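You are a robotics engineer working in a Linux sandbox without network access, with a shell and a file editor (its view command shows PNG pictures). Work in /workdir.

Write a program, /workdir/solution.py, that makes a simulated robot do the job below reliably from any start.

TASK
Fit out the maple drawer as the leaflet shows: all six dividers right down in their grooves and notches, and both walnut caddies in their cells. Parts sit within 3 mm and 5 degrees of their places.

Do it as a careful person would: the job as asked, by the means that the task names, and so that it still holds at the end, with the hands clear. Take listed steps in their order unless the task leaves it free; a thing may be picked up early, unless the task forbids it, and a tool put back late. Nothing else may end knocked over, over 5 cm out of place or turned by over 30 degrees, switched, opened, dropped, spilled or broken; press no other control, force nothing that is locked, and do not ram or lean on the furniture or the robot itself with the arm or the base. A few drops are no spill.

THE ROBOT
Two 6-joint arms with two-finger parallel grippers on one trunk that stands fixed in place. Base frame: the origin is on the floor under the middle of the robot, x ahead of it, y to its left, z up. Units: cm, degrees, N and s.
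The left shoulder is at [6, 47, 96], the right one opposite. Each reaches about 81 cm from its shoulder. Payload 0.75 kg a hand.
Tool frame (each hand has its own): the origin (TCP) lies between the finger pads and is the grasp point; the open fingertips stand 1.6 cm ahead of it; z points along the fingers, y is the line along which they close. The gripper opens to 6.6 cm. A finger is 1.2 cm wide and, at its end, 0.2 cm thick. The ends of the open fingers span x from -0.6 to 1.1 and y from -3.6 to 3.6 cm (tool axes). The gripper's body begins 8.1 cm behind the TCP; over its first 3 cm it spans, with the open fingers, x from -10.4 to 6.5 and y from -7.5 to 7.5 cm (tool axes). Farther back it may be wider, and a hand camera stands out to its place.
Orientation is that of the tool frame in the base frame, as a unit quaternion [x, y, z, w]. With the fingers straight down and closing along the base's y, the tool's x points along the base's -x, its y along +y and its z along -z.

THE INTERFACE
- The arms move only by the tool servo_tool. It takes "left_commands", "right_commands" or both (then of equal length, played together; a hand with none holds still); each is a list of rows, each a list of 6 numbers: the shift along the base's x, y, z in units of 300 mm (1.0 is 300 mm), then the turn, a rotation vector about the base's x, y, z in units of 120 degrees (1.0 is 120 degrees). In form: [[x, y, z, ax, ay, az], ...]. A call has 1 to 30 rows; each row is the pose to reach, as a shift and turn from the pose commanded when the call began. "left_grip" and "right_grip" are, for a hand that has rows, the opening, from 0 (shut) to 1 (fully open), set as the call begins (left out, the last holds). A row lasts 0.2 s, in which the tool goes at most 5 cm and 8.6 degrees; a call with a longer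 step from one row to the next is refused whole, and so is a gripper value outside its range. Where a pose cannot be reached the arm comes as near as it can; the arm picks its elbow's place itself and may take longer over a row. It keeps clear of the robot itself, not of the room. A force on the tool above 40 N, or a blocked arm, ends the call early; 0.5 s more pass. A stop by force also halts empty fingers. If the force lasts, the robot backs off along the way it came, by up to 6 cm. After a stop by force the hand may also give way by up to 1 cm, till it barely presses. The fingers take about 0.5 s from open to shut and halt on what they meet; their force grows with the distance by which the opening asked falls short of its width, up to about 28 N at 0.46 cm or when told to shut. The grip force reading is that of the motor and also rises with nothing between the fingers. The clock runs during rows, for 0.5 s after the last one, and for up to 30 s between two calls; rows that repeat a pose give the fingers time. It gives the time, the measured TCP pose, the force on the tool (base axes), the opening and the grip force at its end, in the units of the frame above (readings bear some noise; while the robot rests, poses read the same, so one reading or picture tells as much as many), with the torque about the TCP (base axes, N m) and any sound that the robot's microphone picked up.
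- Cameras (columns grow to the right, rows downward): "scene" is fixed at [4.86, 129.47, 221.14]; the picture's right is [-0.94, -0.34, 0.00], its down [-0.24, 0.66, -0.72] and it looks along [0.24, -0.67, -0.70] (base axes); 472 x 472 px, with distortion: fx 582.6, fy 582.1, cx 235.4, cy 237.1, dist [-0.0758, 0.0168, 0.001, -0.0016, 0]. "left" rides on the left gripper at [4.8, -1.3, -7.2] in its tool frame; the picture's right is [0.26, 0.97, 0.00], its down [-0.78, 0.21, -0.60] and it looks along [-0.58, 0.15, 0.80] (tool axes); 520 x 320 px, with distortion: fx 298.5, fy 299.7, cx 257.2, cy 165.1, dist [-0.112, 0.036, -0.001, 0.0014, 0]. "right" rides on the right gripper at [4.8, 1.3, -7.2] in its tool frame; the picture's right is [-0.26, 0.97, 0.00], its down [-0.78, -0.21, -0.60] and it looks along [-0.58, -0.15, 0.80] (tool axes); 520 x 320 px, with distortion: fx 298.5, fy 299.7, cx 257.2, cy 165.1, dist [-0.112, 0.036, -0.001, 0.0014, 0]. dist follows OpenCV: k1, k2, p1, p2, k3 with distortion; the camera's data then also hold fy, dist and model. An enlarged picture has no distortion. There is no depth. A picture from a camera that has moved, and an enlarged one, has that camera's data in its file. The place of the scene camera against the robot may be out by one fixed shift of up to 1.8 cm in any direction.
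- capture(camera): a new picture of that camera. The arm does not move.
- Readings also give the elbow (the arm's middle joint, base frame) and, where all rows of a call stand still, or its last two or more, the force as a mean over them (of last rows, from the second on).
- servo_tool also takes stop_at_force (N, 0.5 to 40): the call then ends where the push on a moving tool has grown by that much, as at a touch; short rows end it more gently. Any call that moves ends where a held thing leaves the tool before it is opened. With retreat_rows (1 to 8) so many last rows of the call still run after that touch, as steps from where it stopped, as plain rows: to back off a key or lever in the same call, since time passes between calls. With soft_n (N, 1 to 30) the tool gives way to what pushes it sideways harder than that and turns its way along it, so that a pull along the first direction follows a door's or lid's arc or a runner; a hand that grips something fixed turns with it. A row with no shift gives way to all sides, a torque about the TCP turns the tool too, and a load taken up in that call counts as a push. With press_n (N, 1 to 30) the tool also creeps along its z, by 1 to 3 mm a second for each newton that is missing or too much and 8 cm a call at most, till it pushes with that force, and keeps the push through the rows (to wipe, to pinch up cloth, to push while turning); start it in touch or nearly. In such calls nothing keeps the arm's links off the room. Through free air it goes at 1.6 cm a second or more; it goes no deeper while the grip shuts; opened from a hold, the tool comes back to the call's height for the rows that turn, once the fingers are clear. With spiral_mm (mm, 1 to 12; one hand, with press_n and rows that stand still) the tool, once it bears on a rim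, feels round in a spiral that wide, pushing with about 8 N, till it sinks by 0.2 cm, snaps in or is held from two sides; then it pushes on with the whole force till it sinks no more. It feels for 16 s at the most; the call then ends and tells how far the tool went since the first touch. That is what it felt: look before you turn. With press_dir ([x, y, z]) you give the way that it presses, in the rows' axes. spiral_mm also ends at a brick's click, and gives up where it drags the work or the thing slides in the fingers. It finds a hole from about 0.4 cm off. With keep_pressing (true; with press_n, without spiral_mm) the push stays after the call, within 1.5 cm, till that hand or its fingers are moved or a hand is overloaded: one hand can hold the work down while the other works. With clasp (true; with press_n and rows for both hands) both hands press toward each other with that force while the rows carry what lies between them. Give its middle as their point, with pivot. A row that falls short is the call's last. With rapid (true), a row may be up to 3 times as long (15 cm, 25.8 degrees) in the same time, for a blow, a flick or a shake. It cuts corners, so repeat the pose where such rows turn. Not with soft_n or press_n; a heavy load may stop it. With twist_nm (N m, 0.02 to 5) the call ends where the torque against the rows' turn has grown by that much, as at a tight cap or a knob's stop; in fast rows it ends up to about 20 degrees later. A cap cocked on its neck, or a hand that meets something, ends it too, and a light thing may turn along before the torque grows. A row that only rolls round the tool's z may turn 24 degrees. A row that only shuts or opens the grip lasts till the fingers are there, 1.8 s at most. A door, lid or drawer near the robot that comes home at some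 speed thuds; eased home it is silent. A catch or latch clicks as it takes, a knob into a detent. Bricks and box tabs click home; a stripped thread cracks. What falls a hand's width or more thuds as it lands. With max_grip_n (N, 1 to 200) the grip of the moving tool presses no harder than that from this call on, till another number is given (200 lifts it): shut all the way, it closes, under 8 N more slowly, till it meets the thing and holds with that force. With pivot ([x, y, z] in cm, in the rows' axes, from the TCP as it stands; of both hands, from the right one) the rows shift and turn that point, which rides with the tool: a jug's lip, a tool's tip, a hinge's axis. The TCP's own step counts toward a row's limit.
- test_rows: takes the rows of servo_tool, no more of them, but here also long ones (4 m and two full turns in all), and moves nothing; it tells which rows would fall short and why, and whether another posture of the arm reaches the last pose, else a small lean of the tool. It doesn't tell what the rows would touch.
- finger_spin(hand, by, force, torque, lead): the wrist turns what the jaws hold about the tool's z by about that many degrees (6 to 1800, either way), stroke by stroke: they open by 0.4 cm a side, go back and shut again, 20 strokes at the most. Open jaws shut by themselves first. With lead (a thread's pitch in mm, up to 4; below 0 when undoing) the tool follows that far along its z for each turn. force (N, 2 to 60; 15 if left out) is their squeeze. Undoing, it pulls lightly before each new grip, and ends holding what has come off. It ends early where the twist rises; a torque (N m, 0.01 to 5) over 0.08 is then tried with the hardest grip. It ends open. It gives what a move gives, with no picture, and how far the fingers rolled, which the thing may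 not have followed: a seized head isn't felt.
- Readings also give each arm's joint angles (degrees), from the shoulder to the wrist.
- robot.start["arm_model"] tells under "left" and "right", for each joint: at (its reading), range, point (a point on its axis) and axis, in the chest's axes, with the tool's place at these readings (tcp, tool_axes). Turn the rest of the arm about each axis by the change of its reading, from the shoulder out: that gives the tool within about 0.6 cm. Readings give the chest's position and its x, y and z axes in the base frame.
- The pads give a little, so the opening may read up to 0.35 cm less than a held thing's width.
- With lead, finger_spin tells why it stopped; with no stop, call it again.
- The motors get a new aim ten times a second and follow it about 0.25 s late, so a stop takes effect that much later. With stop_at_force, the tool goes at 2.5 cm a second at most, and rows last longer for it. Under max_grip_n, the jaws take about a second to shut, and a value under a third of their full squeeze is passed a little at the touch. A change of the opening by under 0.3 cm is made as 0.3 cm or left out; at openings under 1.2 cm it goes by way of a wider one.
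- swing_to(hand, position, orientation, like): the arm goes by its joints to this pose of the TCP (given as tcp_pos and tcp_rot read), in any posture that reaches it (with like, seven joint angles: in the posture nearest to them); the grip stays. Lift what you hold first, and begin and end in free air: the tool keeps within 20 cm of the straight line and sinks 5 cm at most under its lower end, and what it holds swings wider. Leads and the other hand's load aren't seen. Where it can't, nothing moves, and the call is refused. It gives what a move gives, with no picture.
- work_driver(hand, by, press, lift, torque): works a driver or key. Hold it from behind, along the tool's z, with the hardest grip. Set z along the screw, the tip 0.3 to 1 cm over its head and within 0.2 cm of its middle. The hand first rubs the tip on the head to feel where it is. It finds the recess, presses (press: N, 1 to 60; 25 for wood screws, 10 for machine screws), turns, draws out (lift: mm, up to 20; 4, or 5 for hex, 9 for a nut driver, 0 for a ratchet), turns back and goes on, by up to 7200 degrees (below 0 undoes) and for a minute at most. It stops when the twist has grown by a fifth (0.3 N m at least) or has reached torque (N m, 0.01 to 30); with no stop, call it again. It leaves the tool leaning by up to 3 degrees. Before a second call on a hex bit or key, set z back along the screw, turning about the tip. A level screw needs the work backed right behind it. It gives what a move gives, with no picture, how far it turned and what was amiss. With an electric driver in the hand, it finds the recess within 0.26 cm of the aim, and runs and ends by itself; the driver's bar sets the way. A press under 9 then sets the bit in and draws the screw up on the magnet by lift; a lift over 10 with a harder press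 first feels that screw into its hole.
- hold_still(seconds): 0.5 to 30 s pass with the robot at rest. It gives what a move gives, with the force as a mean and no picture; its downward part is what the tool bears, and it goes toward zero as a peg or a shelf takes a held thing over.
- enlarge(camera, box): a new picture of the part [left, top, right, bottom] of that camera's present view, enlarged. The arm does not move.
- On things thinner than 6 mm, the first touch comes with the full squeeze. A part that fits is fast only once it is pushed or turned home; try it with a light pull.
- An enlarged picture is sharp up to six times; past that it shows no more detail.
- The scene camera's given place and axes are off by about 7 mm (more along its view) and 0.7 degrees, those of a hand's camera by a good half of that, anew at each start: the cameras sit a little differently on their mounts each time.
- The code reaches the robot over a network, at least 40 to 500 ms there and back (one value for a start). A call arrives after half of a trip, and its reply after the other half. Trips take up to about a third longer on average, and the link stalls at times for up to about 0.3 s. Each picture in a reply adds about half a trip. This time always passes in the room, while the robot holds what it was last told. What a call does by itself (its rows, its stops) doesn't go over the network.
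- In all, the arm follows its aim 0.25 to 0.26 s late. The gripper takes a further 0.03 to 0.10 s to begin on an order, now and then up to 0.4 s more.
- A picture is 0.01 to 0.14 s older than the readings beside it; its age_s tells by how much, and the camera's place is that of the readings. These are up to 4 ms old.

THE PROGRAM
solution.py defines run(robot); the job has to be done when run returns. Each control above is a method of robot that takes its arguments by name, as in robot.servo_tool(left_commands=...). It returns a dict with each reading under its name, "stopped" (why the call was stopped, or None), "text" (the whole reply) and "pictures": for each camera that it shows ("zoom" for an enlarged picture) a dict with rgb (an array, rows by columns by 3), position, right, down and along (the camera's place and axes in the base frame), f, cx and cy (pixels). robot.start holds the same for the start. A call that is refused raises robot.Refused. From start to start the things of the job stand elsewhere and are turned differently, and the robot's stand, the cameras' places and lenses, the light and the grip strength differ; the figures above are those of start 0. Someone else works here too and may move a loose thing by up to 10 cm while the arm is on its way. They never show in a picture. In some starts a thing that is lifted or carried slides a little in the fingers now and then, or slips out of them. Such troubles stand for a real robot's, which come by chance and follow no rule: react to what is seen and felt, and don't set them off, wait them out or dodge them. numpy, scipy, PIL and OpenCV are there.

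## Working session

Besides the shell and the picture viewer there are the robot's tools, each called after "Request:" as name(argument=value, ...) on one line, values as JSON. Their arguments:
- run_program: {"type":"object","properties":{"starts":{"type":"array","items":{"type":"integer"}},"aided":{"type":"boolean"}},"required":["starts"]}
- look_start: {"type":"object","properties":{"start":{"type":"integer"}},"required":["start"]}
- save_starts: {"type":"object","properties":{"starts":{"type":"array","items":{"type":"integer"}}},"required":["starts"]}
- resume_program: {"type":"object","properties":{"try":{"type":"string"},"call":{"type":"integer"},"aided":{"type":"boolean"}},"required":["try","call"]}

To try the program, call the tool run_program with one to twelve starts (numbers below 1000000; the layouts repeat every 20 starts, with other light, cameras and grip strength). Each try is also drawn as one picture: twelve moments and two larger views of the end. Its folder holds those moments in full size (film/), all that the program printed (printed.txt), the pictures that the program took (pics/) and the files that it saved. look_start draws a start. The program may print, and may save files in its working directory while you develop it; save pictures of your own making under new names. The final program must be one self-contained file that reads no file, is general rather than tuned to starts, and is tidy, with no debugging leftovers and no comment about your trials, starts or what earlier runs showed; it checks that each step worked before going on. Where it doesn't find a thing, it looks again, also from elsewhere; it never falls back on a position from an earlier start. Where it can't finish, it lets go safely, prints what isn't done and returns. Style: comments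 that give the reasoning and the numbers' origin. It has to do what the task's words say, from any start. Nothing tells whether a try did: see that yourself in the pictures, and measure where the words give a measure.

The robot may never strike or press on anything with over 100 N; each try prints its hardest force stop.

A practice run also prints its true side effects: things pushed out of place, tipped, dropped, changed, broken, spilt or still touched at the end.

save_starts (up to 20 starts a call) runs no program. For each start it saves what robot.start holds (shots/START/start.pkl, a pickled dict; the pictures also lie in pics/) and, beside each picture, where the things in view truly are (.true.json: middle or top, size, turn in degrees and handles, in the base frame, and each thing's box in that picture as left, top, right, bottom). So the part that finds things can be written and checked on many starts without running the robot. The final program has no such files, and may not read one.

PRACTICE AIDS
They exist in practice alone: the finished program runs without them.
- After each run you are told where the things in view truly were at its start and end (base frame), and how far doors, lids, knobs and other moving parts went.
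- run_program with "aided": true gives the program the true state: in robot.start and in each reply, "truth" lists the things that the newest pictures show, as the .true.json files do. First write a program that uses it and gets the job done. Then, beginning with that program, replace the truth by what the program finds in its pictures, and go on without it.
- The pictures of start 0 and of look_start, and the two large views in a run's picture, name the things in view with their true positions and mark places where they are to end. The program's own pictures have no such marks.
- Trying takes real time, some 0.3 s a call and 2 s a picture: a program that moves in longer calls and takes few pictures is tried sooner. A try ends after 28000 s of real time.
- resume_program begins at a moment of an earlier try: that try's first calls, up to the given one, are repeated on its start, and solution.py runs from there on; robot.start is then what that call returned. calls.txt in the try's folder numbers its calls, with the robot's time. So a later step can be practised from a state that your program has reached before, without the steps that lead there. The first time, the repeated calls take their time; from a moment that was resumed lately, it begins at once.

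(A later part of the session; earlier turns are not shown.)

```bash
cd /workdir; cat src/p7_plan.py
```

```text
# ---------------------------------------------------------------- planning

AJAR = 2.6      # the opening with which the fingers pass a plate: 9 mm to spare on each side
LIFT = 8.6      # this far above its place, a part clears the drawer's rim by over 2 cm
PEEK = 3.4      # this far from a grasp, the open fingers are still clear of the part
RELAY = 6.0     # the cost of one more move: about that of a grasp 10 cm off the middle
HALF_TURN = pose(rot(Z, np.pi))


class Grasp:
    """A tool pose in a part's axes, the side (out) from which the hand comes, and the width
    between the pads. The fingertips may be aimed by give into what the part lies on."""

    def __init__(self, cost, pose, out, width, give=0.0):
        self.cost, self.pose, self.out, self.width, self.give = cost, pose, out, width, give
        self.opening = min(max(width + 1.4, AJAR), OPEN)

    def back(self, distance):
        return pose(p=distance * self.out) @ self.pose

    def way(self):
        """Tool poses and openings as the hand comes to the part."""
        return [(self.back(self.give), self.opening), (self.back(PEEK), OPEN), (self.back(LIFT), OPEN)]

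    def suits(self, shape, pads):
        """Whether the hand passes the part, and these points, in tool axes, are on its wood."""
        solid = np.tile(np.eye(4), (len(shape.boxes), 1, 1)), shape.boxes[:, 0], shape.boxes[:, 1]
        return (box_distance(moved(self.pose, hand_balls(self.opening)), solid) > 0.4
                and all(box_distance(point[None], solid) < 0 for point in np.c_[pads, np.zeros(len(pads))]))


@functools.lru_cache(maxsize=None)
def pinches(shape):
    """The grasps in which a part can be put in: from above, on its upright plate. Leaning along
    the plate gains reach. Off the middle, the part may turn in the fingers."""
    pad, found = [[x, 0, z] for x in (-0.4, 0.45, 1.3) for z in (0, 1.4)], []
    for along, lean, flip in itertools.product(np.arange(-11.25, 11.3, 0.75), range(-45, 46, 5), (0, np.pi)):
        # The middle of the pads, 4 mm off the tool's axis, comes 1 cm below the top edge.
        G = pose(rot(Y, lean * DEG) @ rot(Z, flip) @ DOWN, (along, 0, shape.high[Z] - 1)) @ pose(p=(-0.4, 0, 0))
        grasp = Grasp((along / 4) ** 2 + (lean / 28) ** 2, G, np.eye(3)[Z], 0.8 if shape is SHAPES['caddy'] else THICK)
        if grasp.suits(shape, apply(G, pad)):
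            found.append(grasp)
    return found


@functools.lru_cache(maxsize=None)
def holds(shape):
    """The grasps for a part that has fallen: from any side, across either axis. Where that is too
    wide for the fingers, their tips come to stand on the side instead, to drag the part."""
    found = []
    for side, across, sign in itertools.product((X, Y, Z), (X, Y, Z), (-1, 1)):
        if side == across:
            continue
        out, closing = sign * np.eye(3)[side], np.eye(3)[across]
        face = pose(np.c_[np.cross(closing, out), closing, out], shape.middle + out * shape.half)
        width, ends = 2 * shape.half[across], shape.half[3 - side - across] - 0.7
        depths = [0] if width > OPEN else [2.2] if width < 1 else [0.75, 1.5]
        for along, lean, flip, depth in itertools.product(np.linspace(-ends, ends, 2 * int(ends / 1.1) + 1)
                                                          if ends > 0 else [0], range(-45, 46, 15), (0, np.pi), depths):
            G = face @ pose(rot(Y, lean * DEG) @ rot(Z, flip) @ DOWN, (along, 0, -depth)) @ pose(p=(-0.45, 0, -1.6))
            cost = (np.hypot(along, shape.half[side] - depth) / 5) ** 2 + (lean / 30) ** 2 + 2 * (depth < 1)
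            grasp = Grasp(cost, G, out, width, give=0.7 * (depth < 1))
            pads = [[along + x, y * (width / 2 - 0.1), -0.2] for x in (-0.6, 0, 0.6) for y in (-1, 1)]
            if width > OPEN or grasp.suits(shape, apply(face, pads)):
                found.append(grasp)
    return found


def strain(arm, poses):
    """How near to a straight elbow, a straight wrist or a limit the arm is at these tool poses."""
    cost = 0
    for T in poses:
        q = arm.angles_for(T)
        if q is None:
            return np.inf
        bends = np.array([q[2] - arm.links.crank, q[4]]) / DEG
        cost += (np.maximum(38 - bends, 0) ** 2).sum() / 150 + (q[3] / 2) ** 2 + (q[5] / 2.8) ** 8
    return cost


def squeeze(room):
    """The cost of coming this near to something."""
    return (max(1.2 - room, 0) / 0.5) ** 2 if room > 0.35 else np.inf


def meeting(held, opening, grasp):
    """The cost of a grasp on a part that the other hand has at the tool pose held."""
    taker = np.concatenate([moved(G, hand_balls(wide, SHUN)) for G, wide in grasp.way()])
    return squeeze(ball_distance(moved(held, hand_balls(opening)), taker) - 0.3)


def cheapest(options, extra):
    """The best of some options (cost, ...), with a further cost added that is slow to work out."""
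    best = (np.inf,)
    for cost, *option in sorted(options, key=lambda option: option[0]):
        if cost >= best[0]:
            break
        best = min(best, (cost + extra(*option), *option), key=lambda option: option[0])
    return best


class Planner(Survey):
    """Choosing hands and grasps. Neither arm reaches everything, so a part may have to be stood
    down in the drawer's middle by one hand and taken on by the other. One that has fallen over
    is picked up as it lies and handed to the other hand, which can then pinch it from above.

    Poses of parts are in the drawer's axes; None stands for "in a hand"."""

    def reach(self, arm, P, grasp):
        if P is None:
            return np.inf if arm.held else 0
        T = self.drawer.pose() @ P
        return strain(arm, [T @ grasp.back(LIFT), T @ grasp.pose])

    def crowding(self, arm, P, grasp, boxes):
        if P is None:
            giver = self.other(arm)
            return meeting(inv(giver.held.local), giver.width + 1.4, grasp)
        T, room = self.drawer.pose() @ P, np.inf
        for tool, opening in [(T @ G, wide) for G, wide in grasp.way()] + [(raised(T @ grasp.pose, LIFT), AJAR)]:
            q = arm.angles_for(tool)
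            if q is None or room < 0.35:
                return np.inf
            room = min(room, box_distance(arm.balls(q, opening), boxes))
        return squeeze(room)

    def offers(self, start, grasps):
        """(cost, arm, grasp) for each way of taking a part that is within reach."""
        options = ((grasp.cost + self.misses[grasp] + self.reach(arm, start, grasp), arm, grasp)
                   for arm in self.arms for grasp in grasps)
        return [option for option in options if option[0] < np.inf]

    def leg(self, part, start, goals):
        """The cheapest (cost, arm, grasp, goal) for one move."""
        boxes = self.boxes(without=[part])
        options = [(cost + self.reach(arm, goal, grasp), arm, grasp, goal)
                   for cost, arm, grasp in self.offers(start, pinches(part.shape)) for goal in goals]
        return cheapest(options, lambda arm, grasp, goal: sum(self.crowding(arm, P, grasp, boxes) for P in (start, goal)))

    def stands(self, part):
        """Where a part can stand for a while, with a cost where that is tight: a divider on
        the floor of a lane or cell, a caddy on top of a crossing."""
        if part in self.caddies:
            spots = itertools.product((FRONT_RAIL, BACK_RAIL), (-INNER, INNER), [FLOOR + TALL])
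        else:
            spots = itertools.product(((FRONT_RAIL + WALL - HALF_X) / 2, (FRONT_RAIL + BACK_RAIL) / 2), [0], [FLOOR])
        boxes = self.boxes(without=[part])
        for spot, turn in itertools.product(spots, range(0, 360, 10)):
            P = pose(rot(Z, turn * DEG), spot)
            room = box_distance(part_balls(part.shape, self.drawer.pose() @ raised(P, 1), 0.6), boxes)
            if room > 0.4:
                yield 3 * max(1 - room, 0), P

    def relay(self, part, start, goals):
        """The cheapest first move by way of a stand, with the cost of both moves."""
        onward = [(RELAY + tight + self.leg(part, stand, goals)[0], stand) for tight, stand in self.stands(part)]
        cost, *stand = cheapest(onward, lambda stand: self.leg(part, start, [stand])[0])
        return (cost, *self.leg(part, start, stand)[1:]) if stand else (cost,)

    def rescue(self, part, start, goals):
        """The cheapest (cost, arm, grasp, None) for just taking a part, so that the other hand
        has room for a pinch that gets it further."""
        boxes = self.boxes(without=[part])
        onward = {self.other(arm): [(grasp.cost + min(3 * RELAY, *(self.reach(arm, goal, grasp) for goal in goals)), grasp)
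                                    for grasp in pinches(part.shape)] for arm in self.arms}
        least = {arm: min(cost for cost, _ in options) for arm, options in onward.items()}

        def extra(arm, grasp, _):
            cost = self.crowding(arm, start, grasp, boxes) - least[arm]
            if cost < np.inf:
                cost += cheapest(onward[arm], lambda pinch: meeting(grasp.pose, grasp.opening, pinch))[0]
            return cost

        offers = self.offers(start, [grasp for grasp in holds(part.shape) if grasp.width < OPEN])
        return cheapest([(cost + least[arm], arm, grasp, None) for cost, arm, grasp in offers], extra)

    def shove(self, part, start):
        """The cheapest (cost, arm, grasp, place) for dragging a part to where it can be taken."""
        K, boxes, options = self.drawer.pose(), self.boxes(without=[part]), []
        grasps = [grasp for grasp in holds(part.shape) if (start[:3, :3] @ grasp.out)[Z] > 0.65]
        heading = np.arctan2(start[Y, X], start[X, X])
        for length, turn in itertools.product((1.5, 3, 4.5, 7), np.arange(0, 360, 45) * DEG):
            path = [pose(p=rot(Z, heading + turn)[:, X] * gone) @ start for gone in np.arange(0, length + 0.1, 0.5)]
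            room = [box_distance(part_balls(part.shape, K @ raised(P, 0.2), 0.8), boxes) for P in path]
            if min(room) > min(room[0], 0) - 0.1:
                ease = cheapest(self.offers(path[-1], [grasp for grasp in grasps if grasp.width < OPEN]),
                                lambda arm, grasp: self.crowding(arm, path[-1], grasp, boxes))[0]
                options += [(cost + length / 2 + min(ease, 5 * RELAY + 5 * self.rng.random()), arm, grasp, path[-1])
                            for cost, arm, grasp in self.offers(start, [grasp for grasp in grasps if grasp.width > OPEN])]
        return cheapest(options, lambda arm, grasp, place: sum(self.crowding(arm, P, grasp, boxes) for P in (start, place)))

    def plan(self, part, goals):
        """The next move towards one of the goals, as (cost, arm, grasp, place)."""
        start = None if any(arm.held for arm in self.arms) else part.pose_in(self.drawer)
        best = self.leg(part, start, goals)
        if best[0] > RELAY:
            best = min(best, self.relay(part, start, goals), key=lambda option: option[0])
        if best[0] == np.inf:
            best = self.rescue(part, start, goals)
        if best[0] == np.inf and start is not None:
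            best = self.shove(part, start)
        return best

    def rendezvous(self, taker, grasp):
        """Angles for the hand that holds a part at which the other one can take it over: low
        above the drawer, so that it would not fall far."""
        giver = self.other(taker)
        held, boxes = inv(giver.held.local), self.boxes(without=[giver.held])
        K, centred, options = self.drawer.pose(), pose(p=-giver.held.shape.middle), []
        for _ in range(12000):
            place = self.rng.uniform((-8, -10, 13), (6, 10, 32))
            T = K @ pose(Rotation.from_quat(self.rng.normal(size=4)).as_matrix(), place) @ centred
            cost = strain(giver, [T @ held, T @ held @ pose(p=(0, 0, -LIFT))])
            if cost < np.inf:
                options.append((cost + strain(taker, [T @ grasp.back(LIFT), T @ grasp.pose]) + place[Z] / 5, T))

        def crowding(T):
            giving = self.balls(giver, giver.angles_for(T @ held))
            taking = np.concatenate([taker.balls(taker.angles_for(T @ grasp.back(d)), AJAR) for d in (0, LIFT)])
            apart = ball_distance(giving[giving[:, 3] >= 4], taking[taking[:, 3] >= 4])     # wrists and arms
            return squeeze(min(box_distance(np.r_[giving, taking], boxes) - 3, apart - 5))

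        cost, *T = cheapest(options, crowding)
        print('   rendezvous', cost, len(options), T and T[0][:3, 3])  # dbg
        return giver.angles_for(T[0] @ held) if T else None
```

```bash
cd /workdir; cat src/p8_fit.py
```

```text
# ---------------------------------------------------------------- handling

class Handler(Planner):
    """Taking a part, watching it with the other hand's camera, and letting it go."""

    def around(self, part):
        corners = apply(part.pose(), part.shape.corners * [1.15, 1.15, 1])
        return np.r_[corners, corners - (0, 0, 3)]

    def approach(self, arm, part, grasp):
        """Come to just short of a grasp, looking twice on the way: someone may have moved the
        part meanwhile, or it may have slid in the other hand."""
        self.go(arm, arm.angles_for(part.pose() @ grasp.back(LIFT)))
        for distance in (LIFT, PEEK):
            if distance < LIFT:
                arm.line(part.pose() @ grasp.back(distance), 0.9)
            self.other(arm).check_grip()
            part.loosen(spread(0.05, 0.2) * (5 if self.other(arm).held else 1), grasp.pose)
            if not any(part in self.examine(self.photograph(arm), part) for _ in range(2)):
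                raise Astray(f'the {part.name} is not where it was')
        arm.grip(grasp.opening)

    def take(self, arm, part, grasp):
        """Grasp a part, and lift it or have the other hand let it go."""
        giver = self.other(arm)
        if giver.held:
            self.go(giver, self.rendezvous(arm, grasp))
        self.approach(arm, part, grasp)
        T, arm.width = part.pose() @ grasp.pose, grasp.width
        arm.line(T, 0.5, free=not grasp.give, stop_at_force=15)
        if norm(gap(arm.tool.pose(), T)[:3]) < 0.8:
            arm.grip(0)
        print('   opening', arm.opening, gap(arm.tool.pose(), T) * [10, 10, 10, 57, 57, 57])  # dbg
        if not arm.grips():
            self.misses[grasp] += 3
            self.withdraw(arm, part.pose()[:3, :3] @ grasp.out)
            raise Astray(f'the fingers missed the {part.name}')
        # The pads set the plane of a pinched plate. Within it, the pose is as good as the approach was.
        part.reset(arm.tool, inv(grasp.pose), np.zeros(6))
        part.loosen(spread((0.25, 0.02, 0.25), (0.3 if grasp.width < 1 else 4, 1.5, 0.3)), grasp.pose)
        arm.held, part.seat = part, None
        if giver.held:
            giver.held = None
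            self.withdraw(giver, -giver.tool.pose()[:3, Z])
        else:
            arm.line(raised(T, 2), 0.4, free=False)
            arm.check_grip()
            arm.line(raised(T, LIFT), 0.9)
        arm.check_grip()

    def withdraw(self, arm, way=None):
        """Open a little, as the fingers may stand close to a wall, and draw back before opening
        fully: as steeply as the fingers' plane allows, unless the way is given."""
        start = arm.tool.pose()
        if way is None:
            way = unit(start[:3, X] * start[Z, X] + start[:3, Z] * (start[Z, Z] - 0.01))
        arm.grip(max(AJAR, arm.width + 1.4))
        for distance, pace in ((3.5, 0.5), (7.5, 1.0)):
            if arm.angles_for(pose(p=distance * way) @ start, 3 * DEG) is not None:
                arm.line(pose(p=distance * way) @ start, pace)
        arm.grip(OPEN)

    def drag(self, arm, part, grasp, place):
        """Pull a part along under two fingertips. Aimed 6 mm too deep, they press with some newtons."""
        self.approach(arm, part, grasp)
        arm.width = grasp.width
        for T in (part.pose(), self.drawer.pose() @ place):
            arm.line(T @ grasp.back(-0.6), 0.4, free=False, stop_at_force=20)
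        self.withdraw(arm)

    def station(self, arm, place):
        """Send the other arm to where its camera tells most about the held part."""
        watcher, part, K = self.other(arm), arm.held, self.drawer.pose()
        lowered = np.r_[self.balls(arm), self.balls(arm, arm.angles_for(self.carry_to(arm, place), 0))]
        prior = np.diag(spread(0.3, 1.5) ** -2)
        ends = [np.c_[np.eye(3), -skew(corner)] for corner in part.shape.corners]

        def doubt(q):
            view = self.planned_view(watcher, q)
            edges = Edges(view, self.known, [part], 5)
            C = np.linalg.inv(prior + edges.slope.T * edges.precision(view) @ edges.slope)
            return sum(np.trace(A @ C @ A.T) for A in ends)

        size = part.shape.high[X]
        options = [q for q in self.viewpoints(watcher, apply(K @ place, (0, 0, 6)), (18 + size / 2, 32 + size / 2), 60)
                   if ball_distance(watcher.balls(q), lowered) > 6]
        for q in sorted(options, key=doubt)[:5]:
            route = self.route(watcher, q)
            if route and watcher.travel(route):
                return

    def views_of(self, part, arm):
        """Pictures of a part from the free hand, the scene camera and the hand that works on it,
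        which looks along its plate. Each tells least about the direction of its own sight."""
        for camera in (self.other(arm), None, arm):
            yield self.photograph(camera, self.around(part) if camera is not arm else None)

    def watch(self, arm):
        """Measure the held part against the drawer. It turns easily in the fingers, the arm bends
        under a push, and what is fitted has play. Gives the part's pose in the drawer's axes."""
        part = arm.held
        arm.hand.loosen(0.5 * arm.WANDER)
        for divider in self.dividers:
            if divider.seat is not None:
                divider.relax(0.8, spread((0.03, 0.035, 0.03), (0.6, 0.08, 0.15)), divider.seat)
        for slip in (1, 5, 12, 12):
            arm.check_grip()
            if slip > 5:
                self.station(arm, part.pose_in(self.drawer))
            part.loosen(slip * spread((0.1, 0.005, 0.1), (0.05, 1.2, 0.05)), inv(part.local))
            if sum(part in self.examine(view, part) for view in self.views_of(part, arm)) >= 2 - (slip > 5):
                return part.pose_in(self.drawer)
        raise Trouble(f'the {part.name} is not seen in the fingers')

    def carry_to(self, arm, P):
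        """The tool's pose that puts the held part at P, given in the drawer's axes."""
        return self.drawer.pose() @ P @ inv(arm.held.local)

    def show(self, arm, place):
        """Have a first look at the held part, from where the way to a place will be in view."""
        arm.check_grip()
        self.station(arm, place)
        self.watch(arm)

    def bring(self, arm, above, place):
        """Carry the held part to a pose above its place."""
        self.go(arm, arm.angles_for(self.carry_to(arm, above)))
        self.show(arm, place)

    def steer(self, arm, target, within, free):
        """Take the held part to a pose by sight. The joints stick, so the aim is moved on by
        what is missing. Gives the shift that is left."""
        aim = target
        for _ in range(5):
            arm.line(self.carry_to(arm, aim), free=free, stop_at_force=20)
            miss = gap(self.watch(arm), target)[:3]
            self.note2(arm, target, miss)  # dbg
            if (abs(miss) < within).all() or miss[Z] > 0.6:
                break
            aim = pose(p=-0.6 * miss.clip(-0.2, 0.2)) @ aim
        return miss

    def lower(self, arm, place, stages):
        """Lower the held part through stages (height above its place, tolerances). Where it
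        lands on something, it goes back a stage."""
        stage = 0
        for _ in range(len(stages) + 12):
            height, within = stages[stage]
            miss = self.steer(arm, raised(place, height), within, free=stage == 0 or 0.5 < height < 4)
            stage = stage + 1 if miss[Z] < 0.35 else max(stage - 1, 0)
            if stage == len(stages):
                return
        raise Trouble(f'the {arm.held.name} does not go down')

    def set_down(self, arm, place):
        self.bring(arm, raised(place, RIM + 2.8 - place[Z, 3]), place)
        self.lower(arm, place, [(0.8, (0.3, 0.3, 0.5)), (-0.1, (0.4, 0.4, 0.2))])

    def drop_in(self, arm, cell):
        """A caddy has 1.5 mm of play to the back and front, where it has to pass the rim and then
        the dividers' tops, and 3 mm to the sides. Pressed on the floor it would skid, so it
        is let go a millimetre above that."""
        self.bring(arm, raised(cell, LIFT), cell)
        tight, loose = (0.08, 0.18, 0.3), (0.25, 0.25, 0.3)
        self.lower(arm, cell, [(6.35, tight), (5.4, tight), (4.3, loose), (1.0, loose), (0.1, (0.2, 0.1, 0.2))])

    def let_go(self, arm):
        arm.held.reset(self.drawer, arm.held.pose_in(self.drawer), spread(0.15, 1.0))
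        arm.held = None
        self.withdraw(arm)

    def put_by(self, arm):
        """Lower the held part straight down until it rests on something."""
        part, T = arm.held, arm.tool.pose()
        boxes, depth = self.boxes(without=[part]), 0.0
        while (box_distance(np.r_[part_balls(part.shape, raised(part.pose(), -depth), 0.6),
                                  moved(raised(T, -depth), hand_balls(arm.opening))], boxes) > 0
               and arm.angles_for(raised(T, -depth - 0.1), 3 * DEG) is not None):
            depth += 0.1
        arm.line(raised(T, -depth), 0.5, free=False, stop_at_force=15)

    def confirm(self, arm, part):
        """See where a part has come to rest."""
        if not sum(part in self.examine(view, part) for view in self.views_of(part, arm)):
            raise Astray(f'the {part.name} is not where it was left')


class Insertion:
    """The way of a held divider into its place. Grooves and notches have lead-ins at their sides,
    but lengthwise there is half a millimetre of play, which is finer than the arm moves. So one
    end goes in first, 2 mm short of its groove's back, and is eased against that; then the rest
    follows. A stage that failed is taken back and done again.

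    Poses are told by the depths of the two bottom corners below the rim, the leading one first,
    by the shift towards the leading end, and by how far the other end is swung aside."""

    PLAY, DIP = 0.05, 0.55

    def __init__(self, handler, arm, goal):
        self.handler, self.arm, self.part, self.goal = handler, arm, arm.held, goal
        # A short divider has a groove at its front end only. The others lead with the end that
        # is nearer to the fingers, so that they cannot wedge.
        self.short = self.part.name == 'short divider'
        self.tilt = 0.0 if self.short else 1.1
        self.turn = HALF_TURN if self.short or inv(self.part.local)[X, 3] < 0 else pose()
        self.half = self.part.shape.high[X]
        self.mouth = goal @ self.turn @ pose(p=(self.half, 0, RIM - FLOOR))     # the leading corner at the rim
        self.beside = 0.0       # a trial shift to the side, for when the sight misleads

    def pose(self, first, second, shift=0.0, aside=0.0):
        R = rot(Z, -aside / (2 * self.half)) @ rot(Y, (first - second) / (2 * self.half))
        return self.mouth @ pose(R, (shift, self.beside, -first)) @ pose(p=(-self.half, 0, 0)) @ self.turn

    def state(self):
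        """The shift, and the sideways offsets and depths of both corners, as now believed."""
        P = inv(self.mouth) @ self.part.pose_in(self.handler.drawer) @ self.turn
        x, y, z = apply(P, [(self.half, 0, 0), (-self.half, 0, 0)]).T
        return x[0], y - self.beside, -z

    def move(self, first, second, shift=0.0, aside=0.0, pace=0.3, look=True):
        T = self.handler.carry_to(self.arm, self.pose(first, second, shift, aside))
        self.arm.line(T, pace, free=first < 0, stop_at_force=20)
        before = self.state()  # dbg
        if look:
            self.handler.watch(self.arm)
        self.handler.note(self.arm, (first, second, shift, aside), before, self.state() if look else None)  # dbg
        return self.state()

    def engage(self):
        """From just above the rim, dip the leading corner in."""
        short = self.PLAY - 0.22
        for _ in range(3):
            shift, offsets, _ = self.move(-0.55, -0.55 - self.tilt, short, pace=0.4)
            if max(abs(shift - short), abs(offsets[0])) < 0.18:
                break
        for depth in (self.DIP, self.DIP + 0.2):
            shift, _, depths = self.move(depth, depth - self.tilt, short)
            if depths[0] > self.DIP / 2:
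                return shift > self.PLAY - GROOVE + 0.02
        return False

    def ease(self, first, second):
        """Lead it against the groove's back. The joints stick, so the aim may have to go beyond
        that; too far beyond, the other end swings aside. Gives the aim that did it, or None."""
        aim = np.array([self.PLAY + 0.04, 0])
        for _ in range(5):
            shift, offsets, _ = self.move(first, second, *aim, look=False)
            miss = np.array([min(shift - self.PLAY + 0.03, 0), offsets[1]])
            if miss[0] > -0.03 and abs(miss[1]) < 0.1:
                return aim
            aim -= np.clip(miss * [1, 0.6], -0.1, 0.1)
            if aim[0] > self.PLAY + 0.3:
                break
        return None

    def enter(self):
        """Get both ends in, to below the dividers' tops, which are 0.8 under the rim."""
        if not self.engage():
            return False
        for _ in range(2):
            aim = self.ease(self.DIP, self.DIP - self.tilt)
            if aim is None:
                return False
            if self.short or self.move(0.6, 0.7, *aim)[2].min() > 0.25:
                return self.move(1.7, 1.7, aim[0] - 0.04, pace=0.4)[2].min() > 1.1
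        return False

    def cross(self):
        """Pass the depth of 3.4, where the notches' ends meet. No second groove lines a short
        divider up for that, so it stays against the back of its first."""
        lead = self.PLAY + 0.05 if self.short else 0.0
        for _ in range(3):
            if self.move(4.3, 4.3, lead, pace=0.4)[2].min() > 3.85:
                return True
            self.move(2.7, 2.7, lead)
            aim = self.ease(2.7, 2.7)
            lead = lead if aim is None else aim[0]
        return False

    def seat(self):
        """Go down to the floor, aiming a little deeper for the arm's lag."""
        floor = RIM - FLOOR
        return any(self.move(floor + more, floor + more)[2].min() > floor - 0.2 for more in (0.15, 0.3, 0.45))

    def run(self):
        self.handler.bring(self.arm, self.pose(-2.8, -2.8 - self.tilt), self.goal)
        for attempt, self.beside in enumerate((0, 0, 0, 0.12, -0.12, 0, 0.2, -0.2, 0, 0)):
            if attempt % 3 == 2:
                self.handler.station(self.arm, self.goal)
            if self.enter() and self.cross() and self.seat():
                return
        raise Trouble(f'the {self.part.name} does not go in')
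```

```bash
cd /workdir; cat src/p9_job.py; cat dev/rec.py dev/e6.py dev/e8.py dev/rp.py dev/build.sh dev/t33.py dev/cover.py
```

```text
# ---------------------------------------------------------------- the job

def places():
    """Where each part belongs, in the leaflet's order. Rails and caddies fit either way round."""
    def both_ways(P):
        return [P, P @ HALF_TURN]
    return ([both_ways(pose(rot(Z, np.pi / 2), (x, 0, FLOOR))) for x in (BACK_RAIL, FRONT_RAIL)]
            + [[pose(p=(x, side * y, FLOOR))] for x, y in ((0, INNER), (SHORT_AT, OUTER)) for side in (1, -1)]
            + [both_ways(pose(p=(CELL[X], side * CELL[Y], FLOOR))) for side in (-1, 1)])


class Fitter(Handler):
    """The job from beginning to end."""

    def seat_of(self, part, goals):
        """The goal that the part sits in, if any. The task allows 3 mm and 5 degrees; some of
        that is kept for errors of sight."""
        middle = pose(p=(0, 0, TALL / 2))
        for goal in goals if part in self.known else ():
            miss = gap(part.pose_in(self.drawer) @ middle, goal @ middle)
            if norm(miss[:3]) < 0.21 and norm(miss[3:]) < 3.75 * DEG:
                return goal
        return None

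    def advance(self, part, goals):
        """Make the next move with a part."""
        cost, *move = self.plan(part, goals)
        if not move:
            raise Trouble(f'no hand gets at the {part.name}')
        arm, grasp, place = move
        print(part.name, f'cost {cost:.1f}', arm.name, grasp.pose[:3, 3], grasp.pose[:3, 2], grasp.width, None if place is None else place[:3, 3], len(self.robot.calls))  # dbg
        if grasp.width > OPEN:
            self.drag(arm, part, grasp, place)
            return self.locate(part)
        self.take(arm, part, grasp)
        if place is None:
            return self.show(arm, part.pose_in(self.drawer))
        if not any(place is goal for goal in goals):
            self.set_down(arm, place)
        elif part in self.caddies:
            self.drop_in(arm, place)
        else:
            Insertion(self, arm, place).run()
        self.let_go(arm)
        self.confirm(arm, part)
        print('   left at', gap(part.pose_in(self.drawer), place) * [10, 10, 10, 57, 57, 57])  # dbg

    def free_hands(self):
        for arm in self.arms:
            if arm.held and arm.grips():
                self.put_by(arm)
            if arm.held:
                self.let_go(arm)

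    def fit_in(self, part, goals, trouble=None):
        """Get a part into its place. After any trouble it is looked for anew, and unless it has
        only shifted in a hand, put down first."""
        for _ in range(20):
            try:
                holders = [arm for arm in self.arms if arm.held and arm.grips()]
                if holders and isinstance(trouble, Astray):
                    self.show(holders[0], part.pose_in(self.drawer))
                elif trouble:
                    self.free_hands()
                    self.locate(part)
                trouble, part.seat = None, self.seat_of(part, goals)
                if part.seat is not None:
                    return
                self.advance(part, goals)
            except (Trouble, self.robot.Refused) as new:
                print(f'Trying again: {new}.')
                trouble = new
        raise Trouble(f'the {part.name} could not be put in its place')

    def review(self):
        """Look at the full drawer afresh from three sides, in case that later work has upset
        earlier. What is in doubt is looked for, and put right unless other parts lie on it."""
        views, seen = [], []
        for part in self.parts:
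            part.loosen(spread(0.1, 0.5))
        for _ in range(3):
            view = self.look_at(apply(self.drawer.pose(), (0, 0, RIM)), views)
            seen += self.examine(view)
            views.append(view.pin(self.drawer))
        for part, goals in zip(self.parts, places()):
            part.seat = self.seat_of(part, goals) if part in seen else None
            print('   review', part.name, seen.count(part), min((gap(part.pose_in(self.drawer), g) for g in goals), key=lambda d: norm(d[3:])) * [10, 10, 10, 57, 57, 57])  # dbg
            if part.seat is None and part in self.parts[:2]:
                self.locate(part)
                part.seat = self.seat_of(part, goals)
            elif part.seat is None:
                self.fit_in(part, goals, Astray())

    def work(self):
        self.find_kit()
        for arm in self.arms:
            self.calibrate(arm)
        self.locate(*self.caddies)
        print('kit', unstep(self.board.pose()))  # dbg
        for k, goals in enumerate(places()):
            checkpoint(self, k)  # dbg
            if k == len(self.dividers):     # the caddies are alike; each takes the cell that suits it
                self.parts[k:] = sorted(self.caddies, key=lambda caddy: self.plan(caddy, goals)[0])
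            self.fit_in(self.parts[k], goals)
        self.review()

    def finish(self):
        """Leave the hands empty and clear, and tell what is not done."""
        for action in [self.free_hands] + [lambda arm=arm: self.go(arm, self.home(arm)) for arm in self.arms]:
            try:
                action()
            except (Trouble, self.robot.Refused) as trouble:
                print(f'While clearing away: {trouble}.')
        undone = [part.name for part in self.parts if part.seat is None]
        print('Not in place: ' + ', '.join(undone) + '.' if undone else 'The drawer is fitted out.')


def run(robot):
    fitter = Fitter(robot)
    try:
        fitter.work()
    except (Trouble, robot.Refused) as trouble:
        print(f'Giving up: {trouble}.')
    finally:
        fitter.finish()
# ---- development only
import pickle, os, time
class Recorder:
    def __init__(s,robot):
        s._r=robot; s.Refused=robot.Refused; s.start=robot.start; s.calls=[]
    def __getattr__(s,name):
        f=getattr(s._r,name)
        def call(**kw):
            r=f(**kw); s.calls.append((name,kw,r)); return r
        return call
    def save(s): pickle.dump(dict(start=s.start,calls=s.calls),open('log.pkl','wb'))
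np.set_printoptions(precision=2,suppress=True,linewidth=200)
def draw(view,sc=2):
    im=np.clip(view.rgb,0,255).astype(np.uint8); im[view.hidden]=im[view.hidden]//2+np.array([0,0,70],np.uint8)
    im=cv2.resize(im,None,fx=sc,fy=sc,interpolation=cv2.INTER_CUBIC)
    return im
def overlay(w,view,sc=2):
    im=draw(view,sc); e=Edges(view,w.known,w.known[1:],5)
    for p in e.pixel: cv2.circle(im,tuple(np.round((p+.5)*sc-.5).astype(int)),1,(0,255,0),-1)
    return im
_examine=Workplace.examine
DEV=dict(n=0,save=True,dir='.')
def examine(self,view,subject=None,**kw):
    t=time.process_time(); b=self.blur(view,self.drawer); good=_examine(self,view,subject,**kw); DEV['n']+=1
    cam='scene' if view.frame is self.scene else ([a.name for a in self.arms if a.hand is view.frame]+['pinned'])[0]
    print(f"  look {DEV['n']} call {len(getattr(self.robot,'calls',[]))} {cam} f{view.f:.0f} blur {b:.0f}",' '.join(f"{k.name[:3]}{'' if k in good else '!'}:{a:.2f}/{n}" for k,(a,n) in view.found.items() if n),f'{time.process_time()-t:.1f}s')
    if DEV['save']: cv2.imwrite(f"{DEV['dir']}/v{DEV['n']:03d}.jpg",overlay(self,view)[...,::-1])
    return good
Workplace.examine=examine
def truth_of(robot,name,near):
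    tr=[c[2]['truth'] for c in robot.calls[-6:] if c[2].get('truth')]
    key={'two-notch divider':'two-notch'}.get(name,name)
    ts=[t for t in (tr[-1] if tr else []) if key in t['name']]
    if not ts: return ''
    t=min(ts,key=lambda t:norm(np.array(t['centre'])-near)); return f"{t['centre']} {t['yaw']} {t['tilt']} {t['foot_top_z']}"
def note(self,arm,target,before,after):
    f=lambda e:'s%5.1f y%5.1f%5.1f d%5.1f%5.1f'%(10*e[0],*10*e[1],*10*e[2]); G=inv(arm.held.local)
    print('@  %5.1f%5.1f%5.1f%5.1f |'%tuple(10*np.array(target)),f(before),'->',f(after) if after else '',f'lean {np.arctan2(G[0,2],-G[2,2])/DEG:.1f}',G[[0,2],3],truth_of(self.robot,arm.held.name,arm.held.pose()[:3,3]) if after else '')
Fitter.note=note
class Saver(pickle.Pickler):
    def persistent_id(s,o):
        if isinstance(o,Recorder): return 'robot'
        if isinstance(o,type) and globals().get(o.__name__) is o: return 'class:'+o.__name__
        if isinstance(o,Shape): return 'shape:'+[k for k,v in SHAPES.items() if v is o][0]
def checkpoint(w,tag):
    Saver(open(f'state_{tag}.pkl','wb')).dump((w,len(w.robot.calls)+DEV.get('base',0),{k:v for k,v in w.robot.start.items()})); print('checkpoint',tag,'at call',len(w.robot.calls)+DEV.get('base',0))
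def restore(path,robot):
    class L(pickle.Unpickler):
        def persistent_load(s,k): return robot if k=='robot' else globals()[k[6:]] if k.startswith('class:') else SHAPES[k[6:]]
    w,n,start=L(open(path,'rb')).load(); DEV['base']=n; now=robot.start; robot.start=start
    return w,now
class End(BaseException): pass
class Replay:
    Refused=RuntimeError
    def __init__(s,path): L=pickle.load(open(path,'rb')); s.start=L['start']; s.log=L['calls']; s.n=0
    def __getattr__(s,name):
        def call(**kw):
            if s.n>=len(s.log): raise End
            n,k,r=s.log[s.n]; s.n+=1
            assert n==name and k.keys()==kw.keys(),(s.n,n,name,k.keys(),kw.keys())
            return r
        return call
def note2(self,arm,target,miss):
    G=inv(arm.held.local)
    print('@@ h %5.1f miss'%(10*target[2,3]-6),(10*miss).round(1),f'lean {np.arctan2(G[0,2],-G[2,2])/DEG:.1f}',G[[0,2],3],truth_of(self.robot,arm.held.name,arm.held.pose()[:3,3]))
Fitter.note2=note2
_line=Arm.line
LAGLOG=[]
def line(self,B,pace=0.3,free=True,**o):
    q0=self.q.copy(); lags=self.lags.copy(); r=_line(self,B,pace,free,**o)
    if r and free: LAGLOG.append((self.name,q0,self.goal.copy(),self.q.copy(),lags,self.held is not None,pace)); pickle.dump(LAGLOG,open('lag.pkl','wb'))
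    return r
Arm.line=line
_run=run
_rec=Survey.recognise
def recognise(self,part,near,views):
    DEV['r']=DEV.get('r',0)+1
    if DEV['r']>2 and DEV['r']<30: Saver(open(f"rec_{DEV['r']}.pkl",'wb')).dump(((self,part,near,views,truth_all(self.robot)),0,self.robot.start))
    _rec(self,part,near,views); print('   truth',truth_of(self.robot,part.name,apply(part.pose(),part.shape.middle)),'rec',DEV['r'],'drawer',self.drawer.pose()[:3,3])
def truth_all(robot): return [c[2]['truth'] for c in robot.calls[-8:] if c[2].get('truth')]
Survey.recognise=recognise
_send=Arm.send
def send(self,*a,**k):
    if len(self.robot.calls)>DEV.get('cap',1300): raise End
    return _send(self,*a,**k)
Arm.send=send
def run(robot):
    rec=Recorder(robot); t=time.time()
    try: _run(rec)
    except End: print('CAPPED')
    finally: rec.save(); print('real',round(time.time()-t),'cpu',round(time.process_time()),'calls',len(rec.calls))
# practice drops: the fingers are opened part-way along a carry, to have fallen parts to work on
import random
_bring=Handler.bring; _rec=Survey.recognise
def bring(self,arm,above,place):
    part=arm.held; R=DEV['rng']
    if part not in DEV['dropped'] and self.parts.index(part) in DEV['which']:
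        DEV['dropped'].add(part); goal=arm.angles_for(self.carry_to(arm,above)); route=self.route(arm,goal)
        if route:
            pts=np.concatenate([np.linspace(a,b,30) for a,b in zip([arm.q]+route,route)]); share=R.choice([0,R.random(),R.random(),R.random()])
            k=int(share*(len(pts)-1)); print('PRACTICE DROP at',round(share,2))
            if k>2: arm.travel([route[j] for j in range(k//30)]+[pts[k]])
            nxt=pts[min(k+6,len(pts)-1)] if k>2 else arm.q
            T=arm.links.forward(arm.aim)[0]; aims=np.linspace(arm.aim,nxt+arm.lag(nxt,0),6)[1:]; arm.goal=nxt
            arm.send(aims,**{f'{arm.name}_grip':R.choice([0.2,0.3,0.5])}); arm.grip(0); arm.check_grip()
    return _bring(self,arm,above,place)
def recognise(self,part,near,views):
    DEV['r']=DEV.get('r',0)+1
    Saver(open(f"rec_{DEV['r']}.pkl",'wb')).dump(((self,part,near,views,truth_all(self.robot)),0,self.robot.start))
    _rec(self,part,near,views); print('   truth',truth_of(self.robot,part.name,apply(part.pose(),part.shape.middle)),'rec',DEV['r'],'drawer',self.drawer.pose()[:3,3])
def truth_all(robot): return [c[2]['truth'] for c in robot.calls[-8:] if c[2].get('truth')]
Handler.bring=bring; Survey.recognise=recognise
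def main(robot):
    seed=int(1000*abs(robot.start['pictures']['scene']['position'][0]))+int(robot.start['pictures']['scene']['f']*100)
    DEV['rng']=random.Random(seed); DEV['dropped']=set(); DEV['which']=WHICH
    w=Fitter(robot); w.find_kit(); print('kit',unstep(w.board.pose()))
    for a in w.arms: w.calibrate(a)
    w.locate(*w.caddies)
    goals=places()
    for k in range(8):
        checkpoint(w,k)
        if k==6: w.parts[6:]=sorted(w.caddies,key=lambda c:w.plan(c,goals[6])[0])
        w.fit_in(w.parts[k],goals[k])
    for a in w.arms: w.go(a,w.home(a))
WHICH=range(8)
def run(robot):
    rec=Recorder(robot)
    try: main(rec)
    except Trouble as t:
        import traceback; traceback.print_exc(); print('TROUBLE',t)
    finally: rec.save()
# replay a run from a checkpoint up to a call
import sys,importlib
def replay(mod,run,k,stop,quiet=True):
    import io,contextlib,pickle
    M=importlib.import_module(mod); M.DEV['save']=False
    R=M.Replay(f'../runs/{run}/log.pkl'); R.calls=[]
    w,_=M.restore(f'../runs/{run}/state_{k}.pkl',R); R.n=M.DEV['base']; full=R.log; R.log=full[:stop]; w.log=full
    G=M.places()
    try:
        with contextlib.redirect_stdout(io.StringIO() if quiet else sys.stdout):
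            for j in range(k,8):
                if j==6: w.parts[6:]=sorted(w.caddies,key=lambda c:w.plan(c,G[6])[0])
                w.fit_in(w.parts[j],G[j])
            w.review()
    except M.End: pass
    R.log=full
    return w,R
#!/bin/bash
# usage: build.sh [dev tail files...]; with none, the clean program
cd /workdir; cat src/p*.py > dev/core.py; cat src/p*.py dev/rec.py > dev/full.py
if [ $# = 0 ]; then cat src/p*.py | grep -v '# dbg$' > solution.py; else cat src/p*.py $(for f in "$@"; do echo dev/$f; done) > solution.py; fi
python3 -m py_compile solution.py && rm -rf __pycache__
from full17 import *
from rp import replay
w,R=replay('full17','017_start8',6,471)
arm=w.arms[0]; part=arm.held; G0=part.local.copy(); print(inv(G0))
for c in range(460,476): print(c,R.log[c][0],R.log[c][2].get('left_opening'),[ (t['centre'],t['yaw'],t['tilt']) for t in R.log[c][2].get('truth') or [] if 'caddy' in t['name']])
pic=R.log[473][2]['pictures']['zoom']; arm.read_camera(pic); v=w.view(arm,pic)
rng=np.random.default_rng(0); out=[]
for t in range(40):
    part.reset(arm.tool,G0@step(rng.normal(size=6)*spread((.2,.05,.2),2.5)),spread(0.2,2)); w.belief.x[:]=0
    _,f,e=fit_edges(w.belief,[v],[part],[part]); out.append((f.sum()/e.sum(),part.own_pose())); w.belief.x[:]=0
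out.sort(key=lambda o:-o[0])
for s,P in out[:6]: print(round(s,2),unstep(inv(inv(G0))@P@inv(G0)@inv(inv(G0))@inv(G0)@G0)[:0],gap(P,G0)[3:]/DEG,unstep(P@inv(G0))[:3]*10)
part.reset(arm.tool,out[0][1],spread(.1,1)); w.known=[w.board,part]; cv2.imwrite('/tmp/m.jpg',overlay(w,v)[...,::-1])
from drop import *
cases=pickle.load(open(sys.argv[1],'rb')); G=places(); res=[]
only=[int(a) for a in sys.argv[3:]]
for n,(run,k,E) in enumerate(cases):
    if only and n not in only: continue
    if not np.isfinite(E).all() or abs(E[2,3])>15: continue
    w=up(load(f'../runs/{run}/state_{k}.pkl'))
    if k==6: w.parts[6:]=sorted(w.caddies,key=lambda c:w.plan(c,G[6])[0]) if (run,k) not in DEV else [w.caddies[i] for i in DEV[run,k]]; DEV[run,k]=[w.caddies.index(c) for c in w.parts[6:]]
    part=w.parts[k]; part.reset(w.drawer,E,spread(.1,1)); seq=[]; t=time.time()
    for a in w.arms: a.links.q=w.home(a)
    for step_ in range(6):
        if not any(a.held for a in w.arms) and w.seat_of(part,G[k]) is not None: seq.append('seated'); break
        c,*m=w.plan(part,G[k])
        if not m: seq.append('NONE'); break
        arm,g,place=m
        if w.other(arm).held:
            q=w.rendezvous(arm,g); w.other(arm).held=None
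            if q is None: seq.append('NOMEET'); break
        if g.width>OPEN: part.reset(w.drawer,place,spread(.1,1)); seq.append(f'drag{c:.0f}'); continue
        if place is not None:
            done=any(place is x for x in G[k]); seq.append(f"{'in' if done else 'stand'}{c:.0f}")
            if done: break
            part.reset(w.drawer,place,spread(.1,1)); continue
        part.reset(arm.tool,inv(g.pose),np.zeros(6)); arm.held=part; arm.width=g.width; seq.append(f'hold{g.width:.1f}/{c:.0f}')
    else: seq.append('LOOP')
    print(n,run,k,apply(E,part.shape.middle),Rotation.from_matrix(E[:3,:3]).as_euler('xyz',True).round(),*seq,f'{time.time()-t:.0f}s',flush=True); res.append((n,seq))
pickle.dump(res,open(sys.argv[2],'wb'))
```

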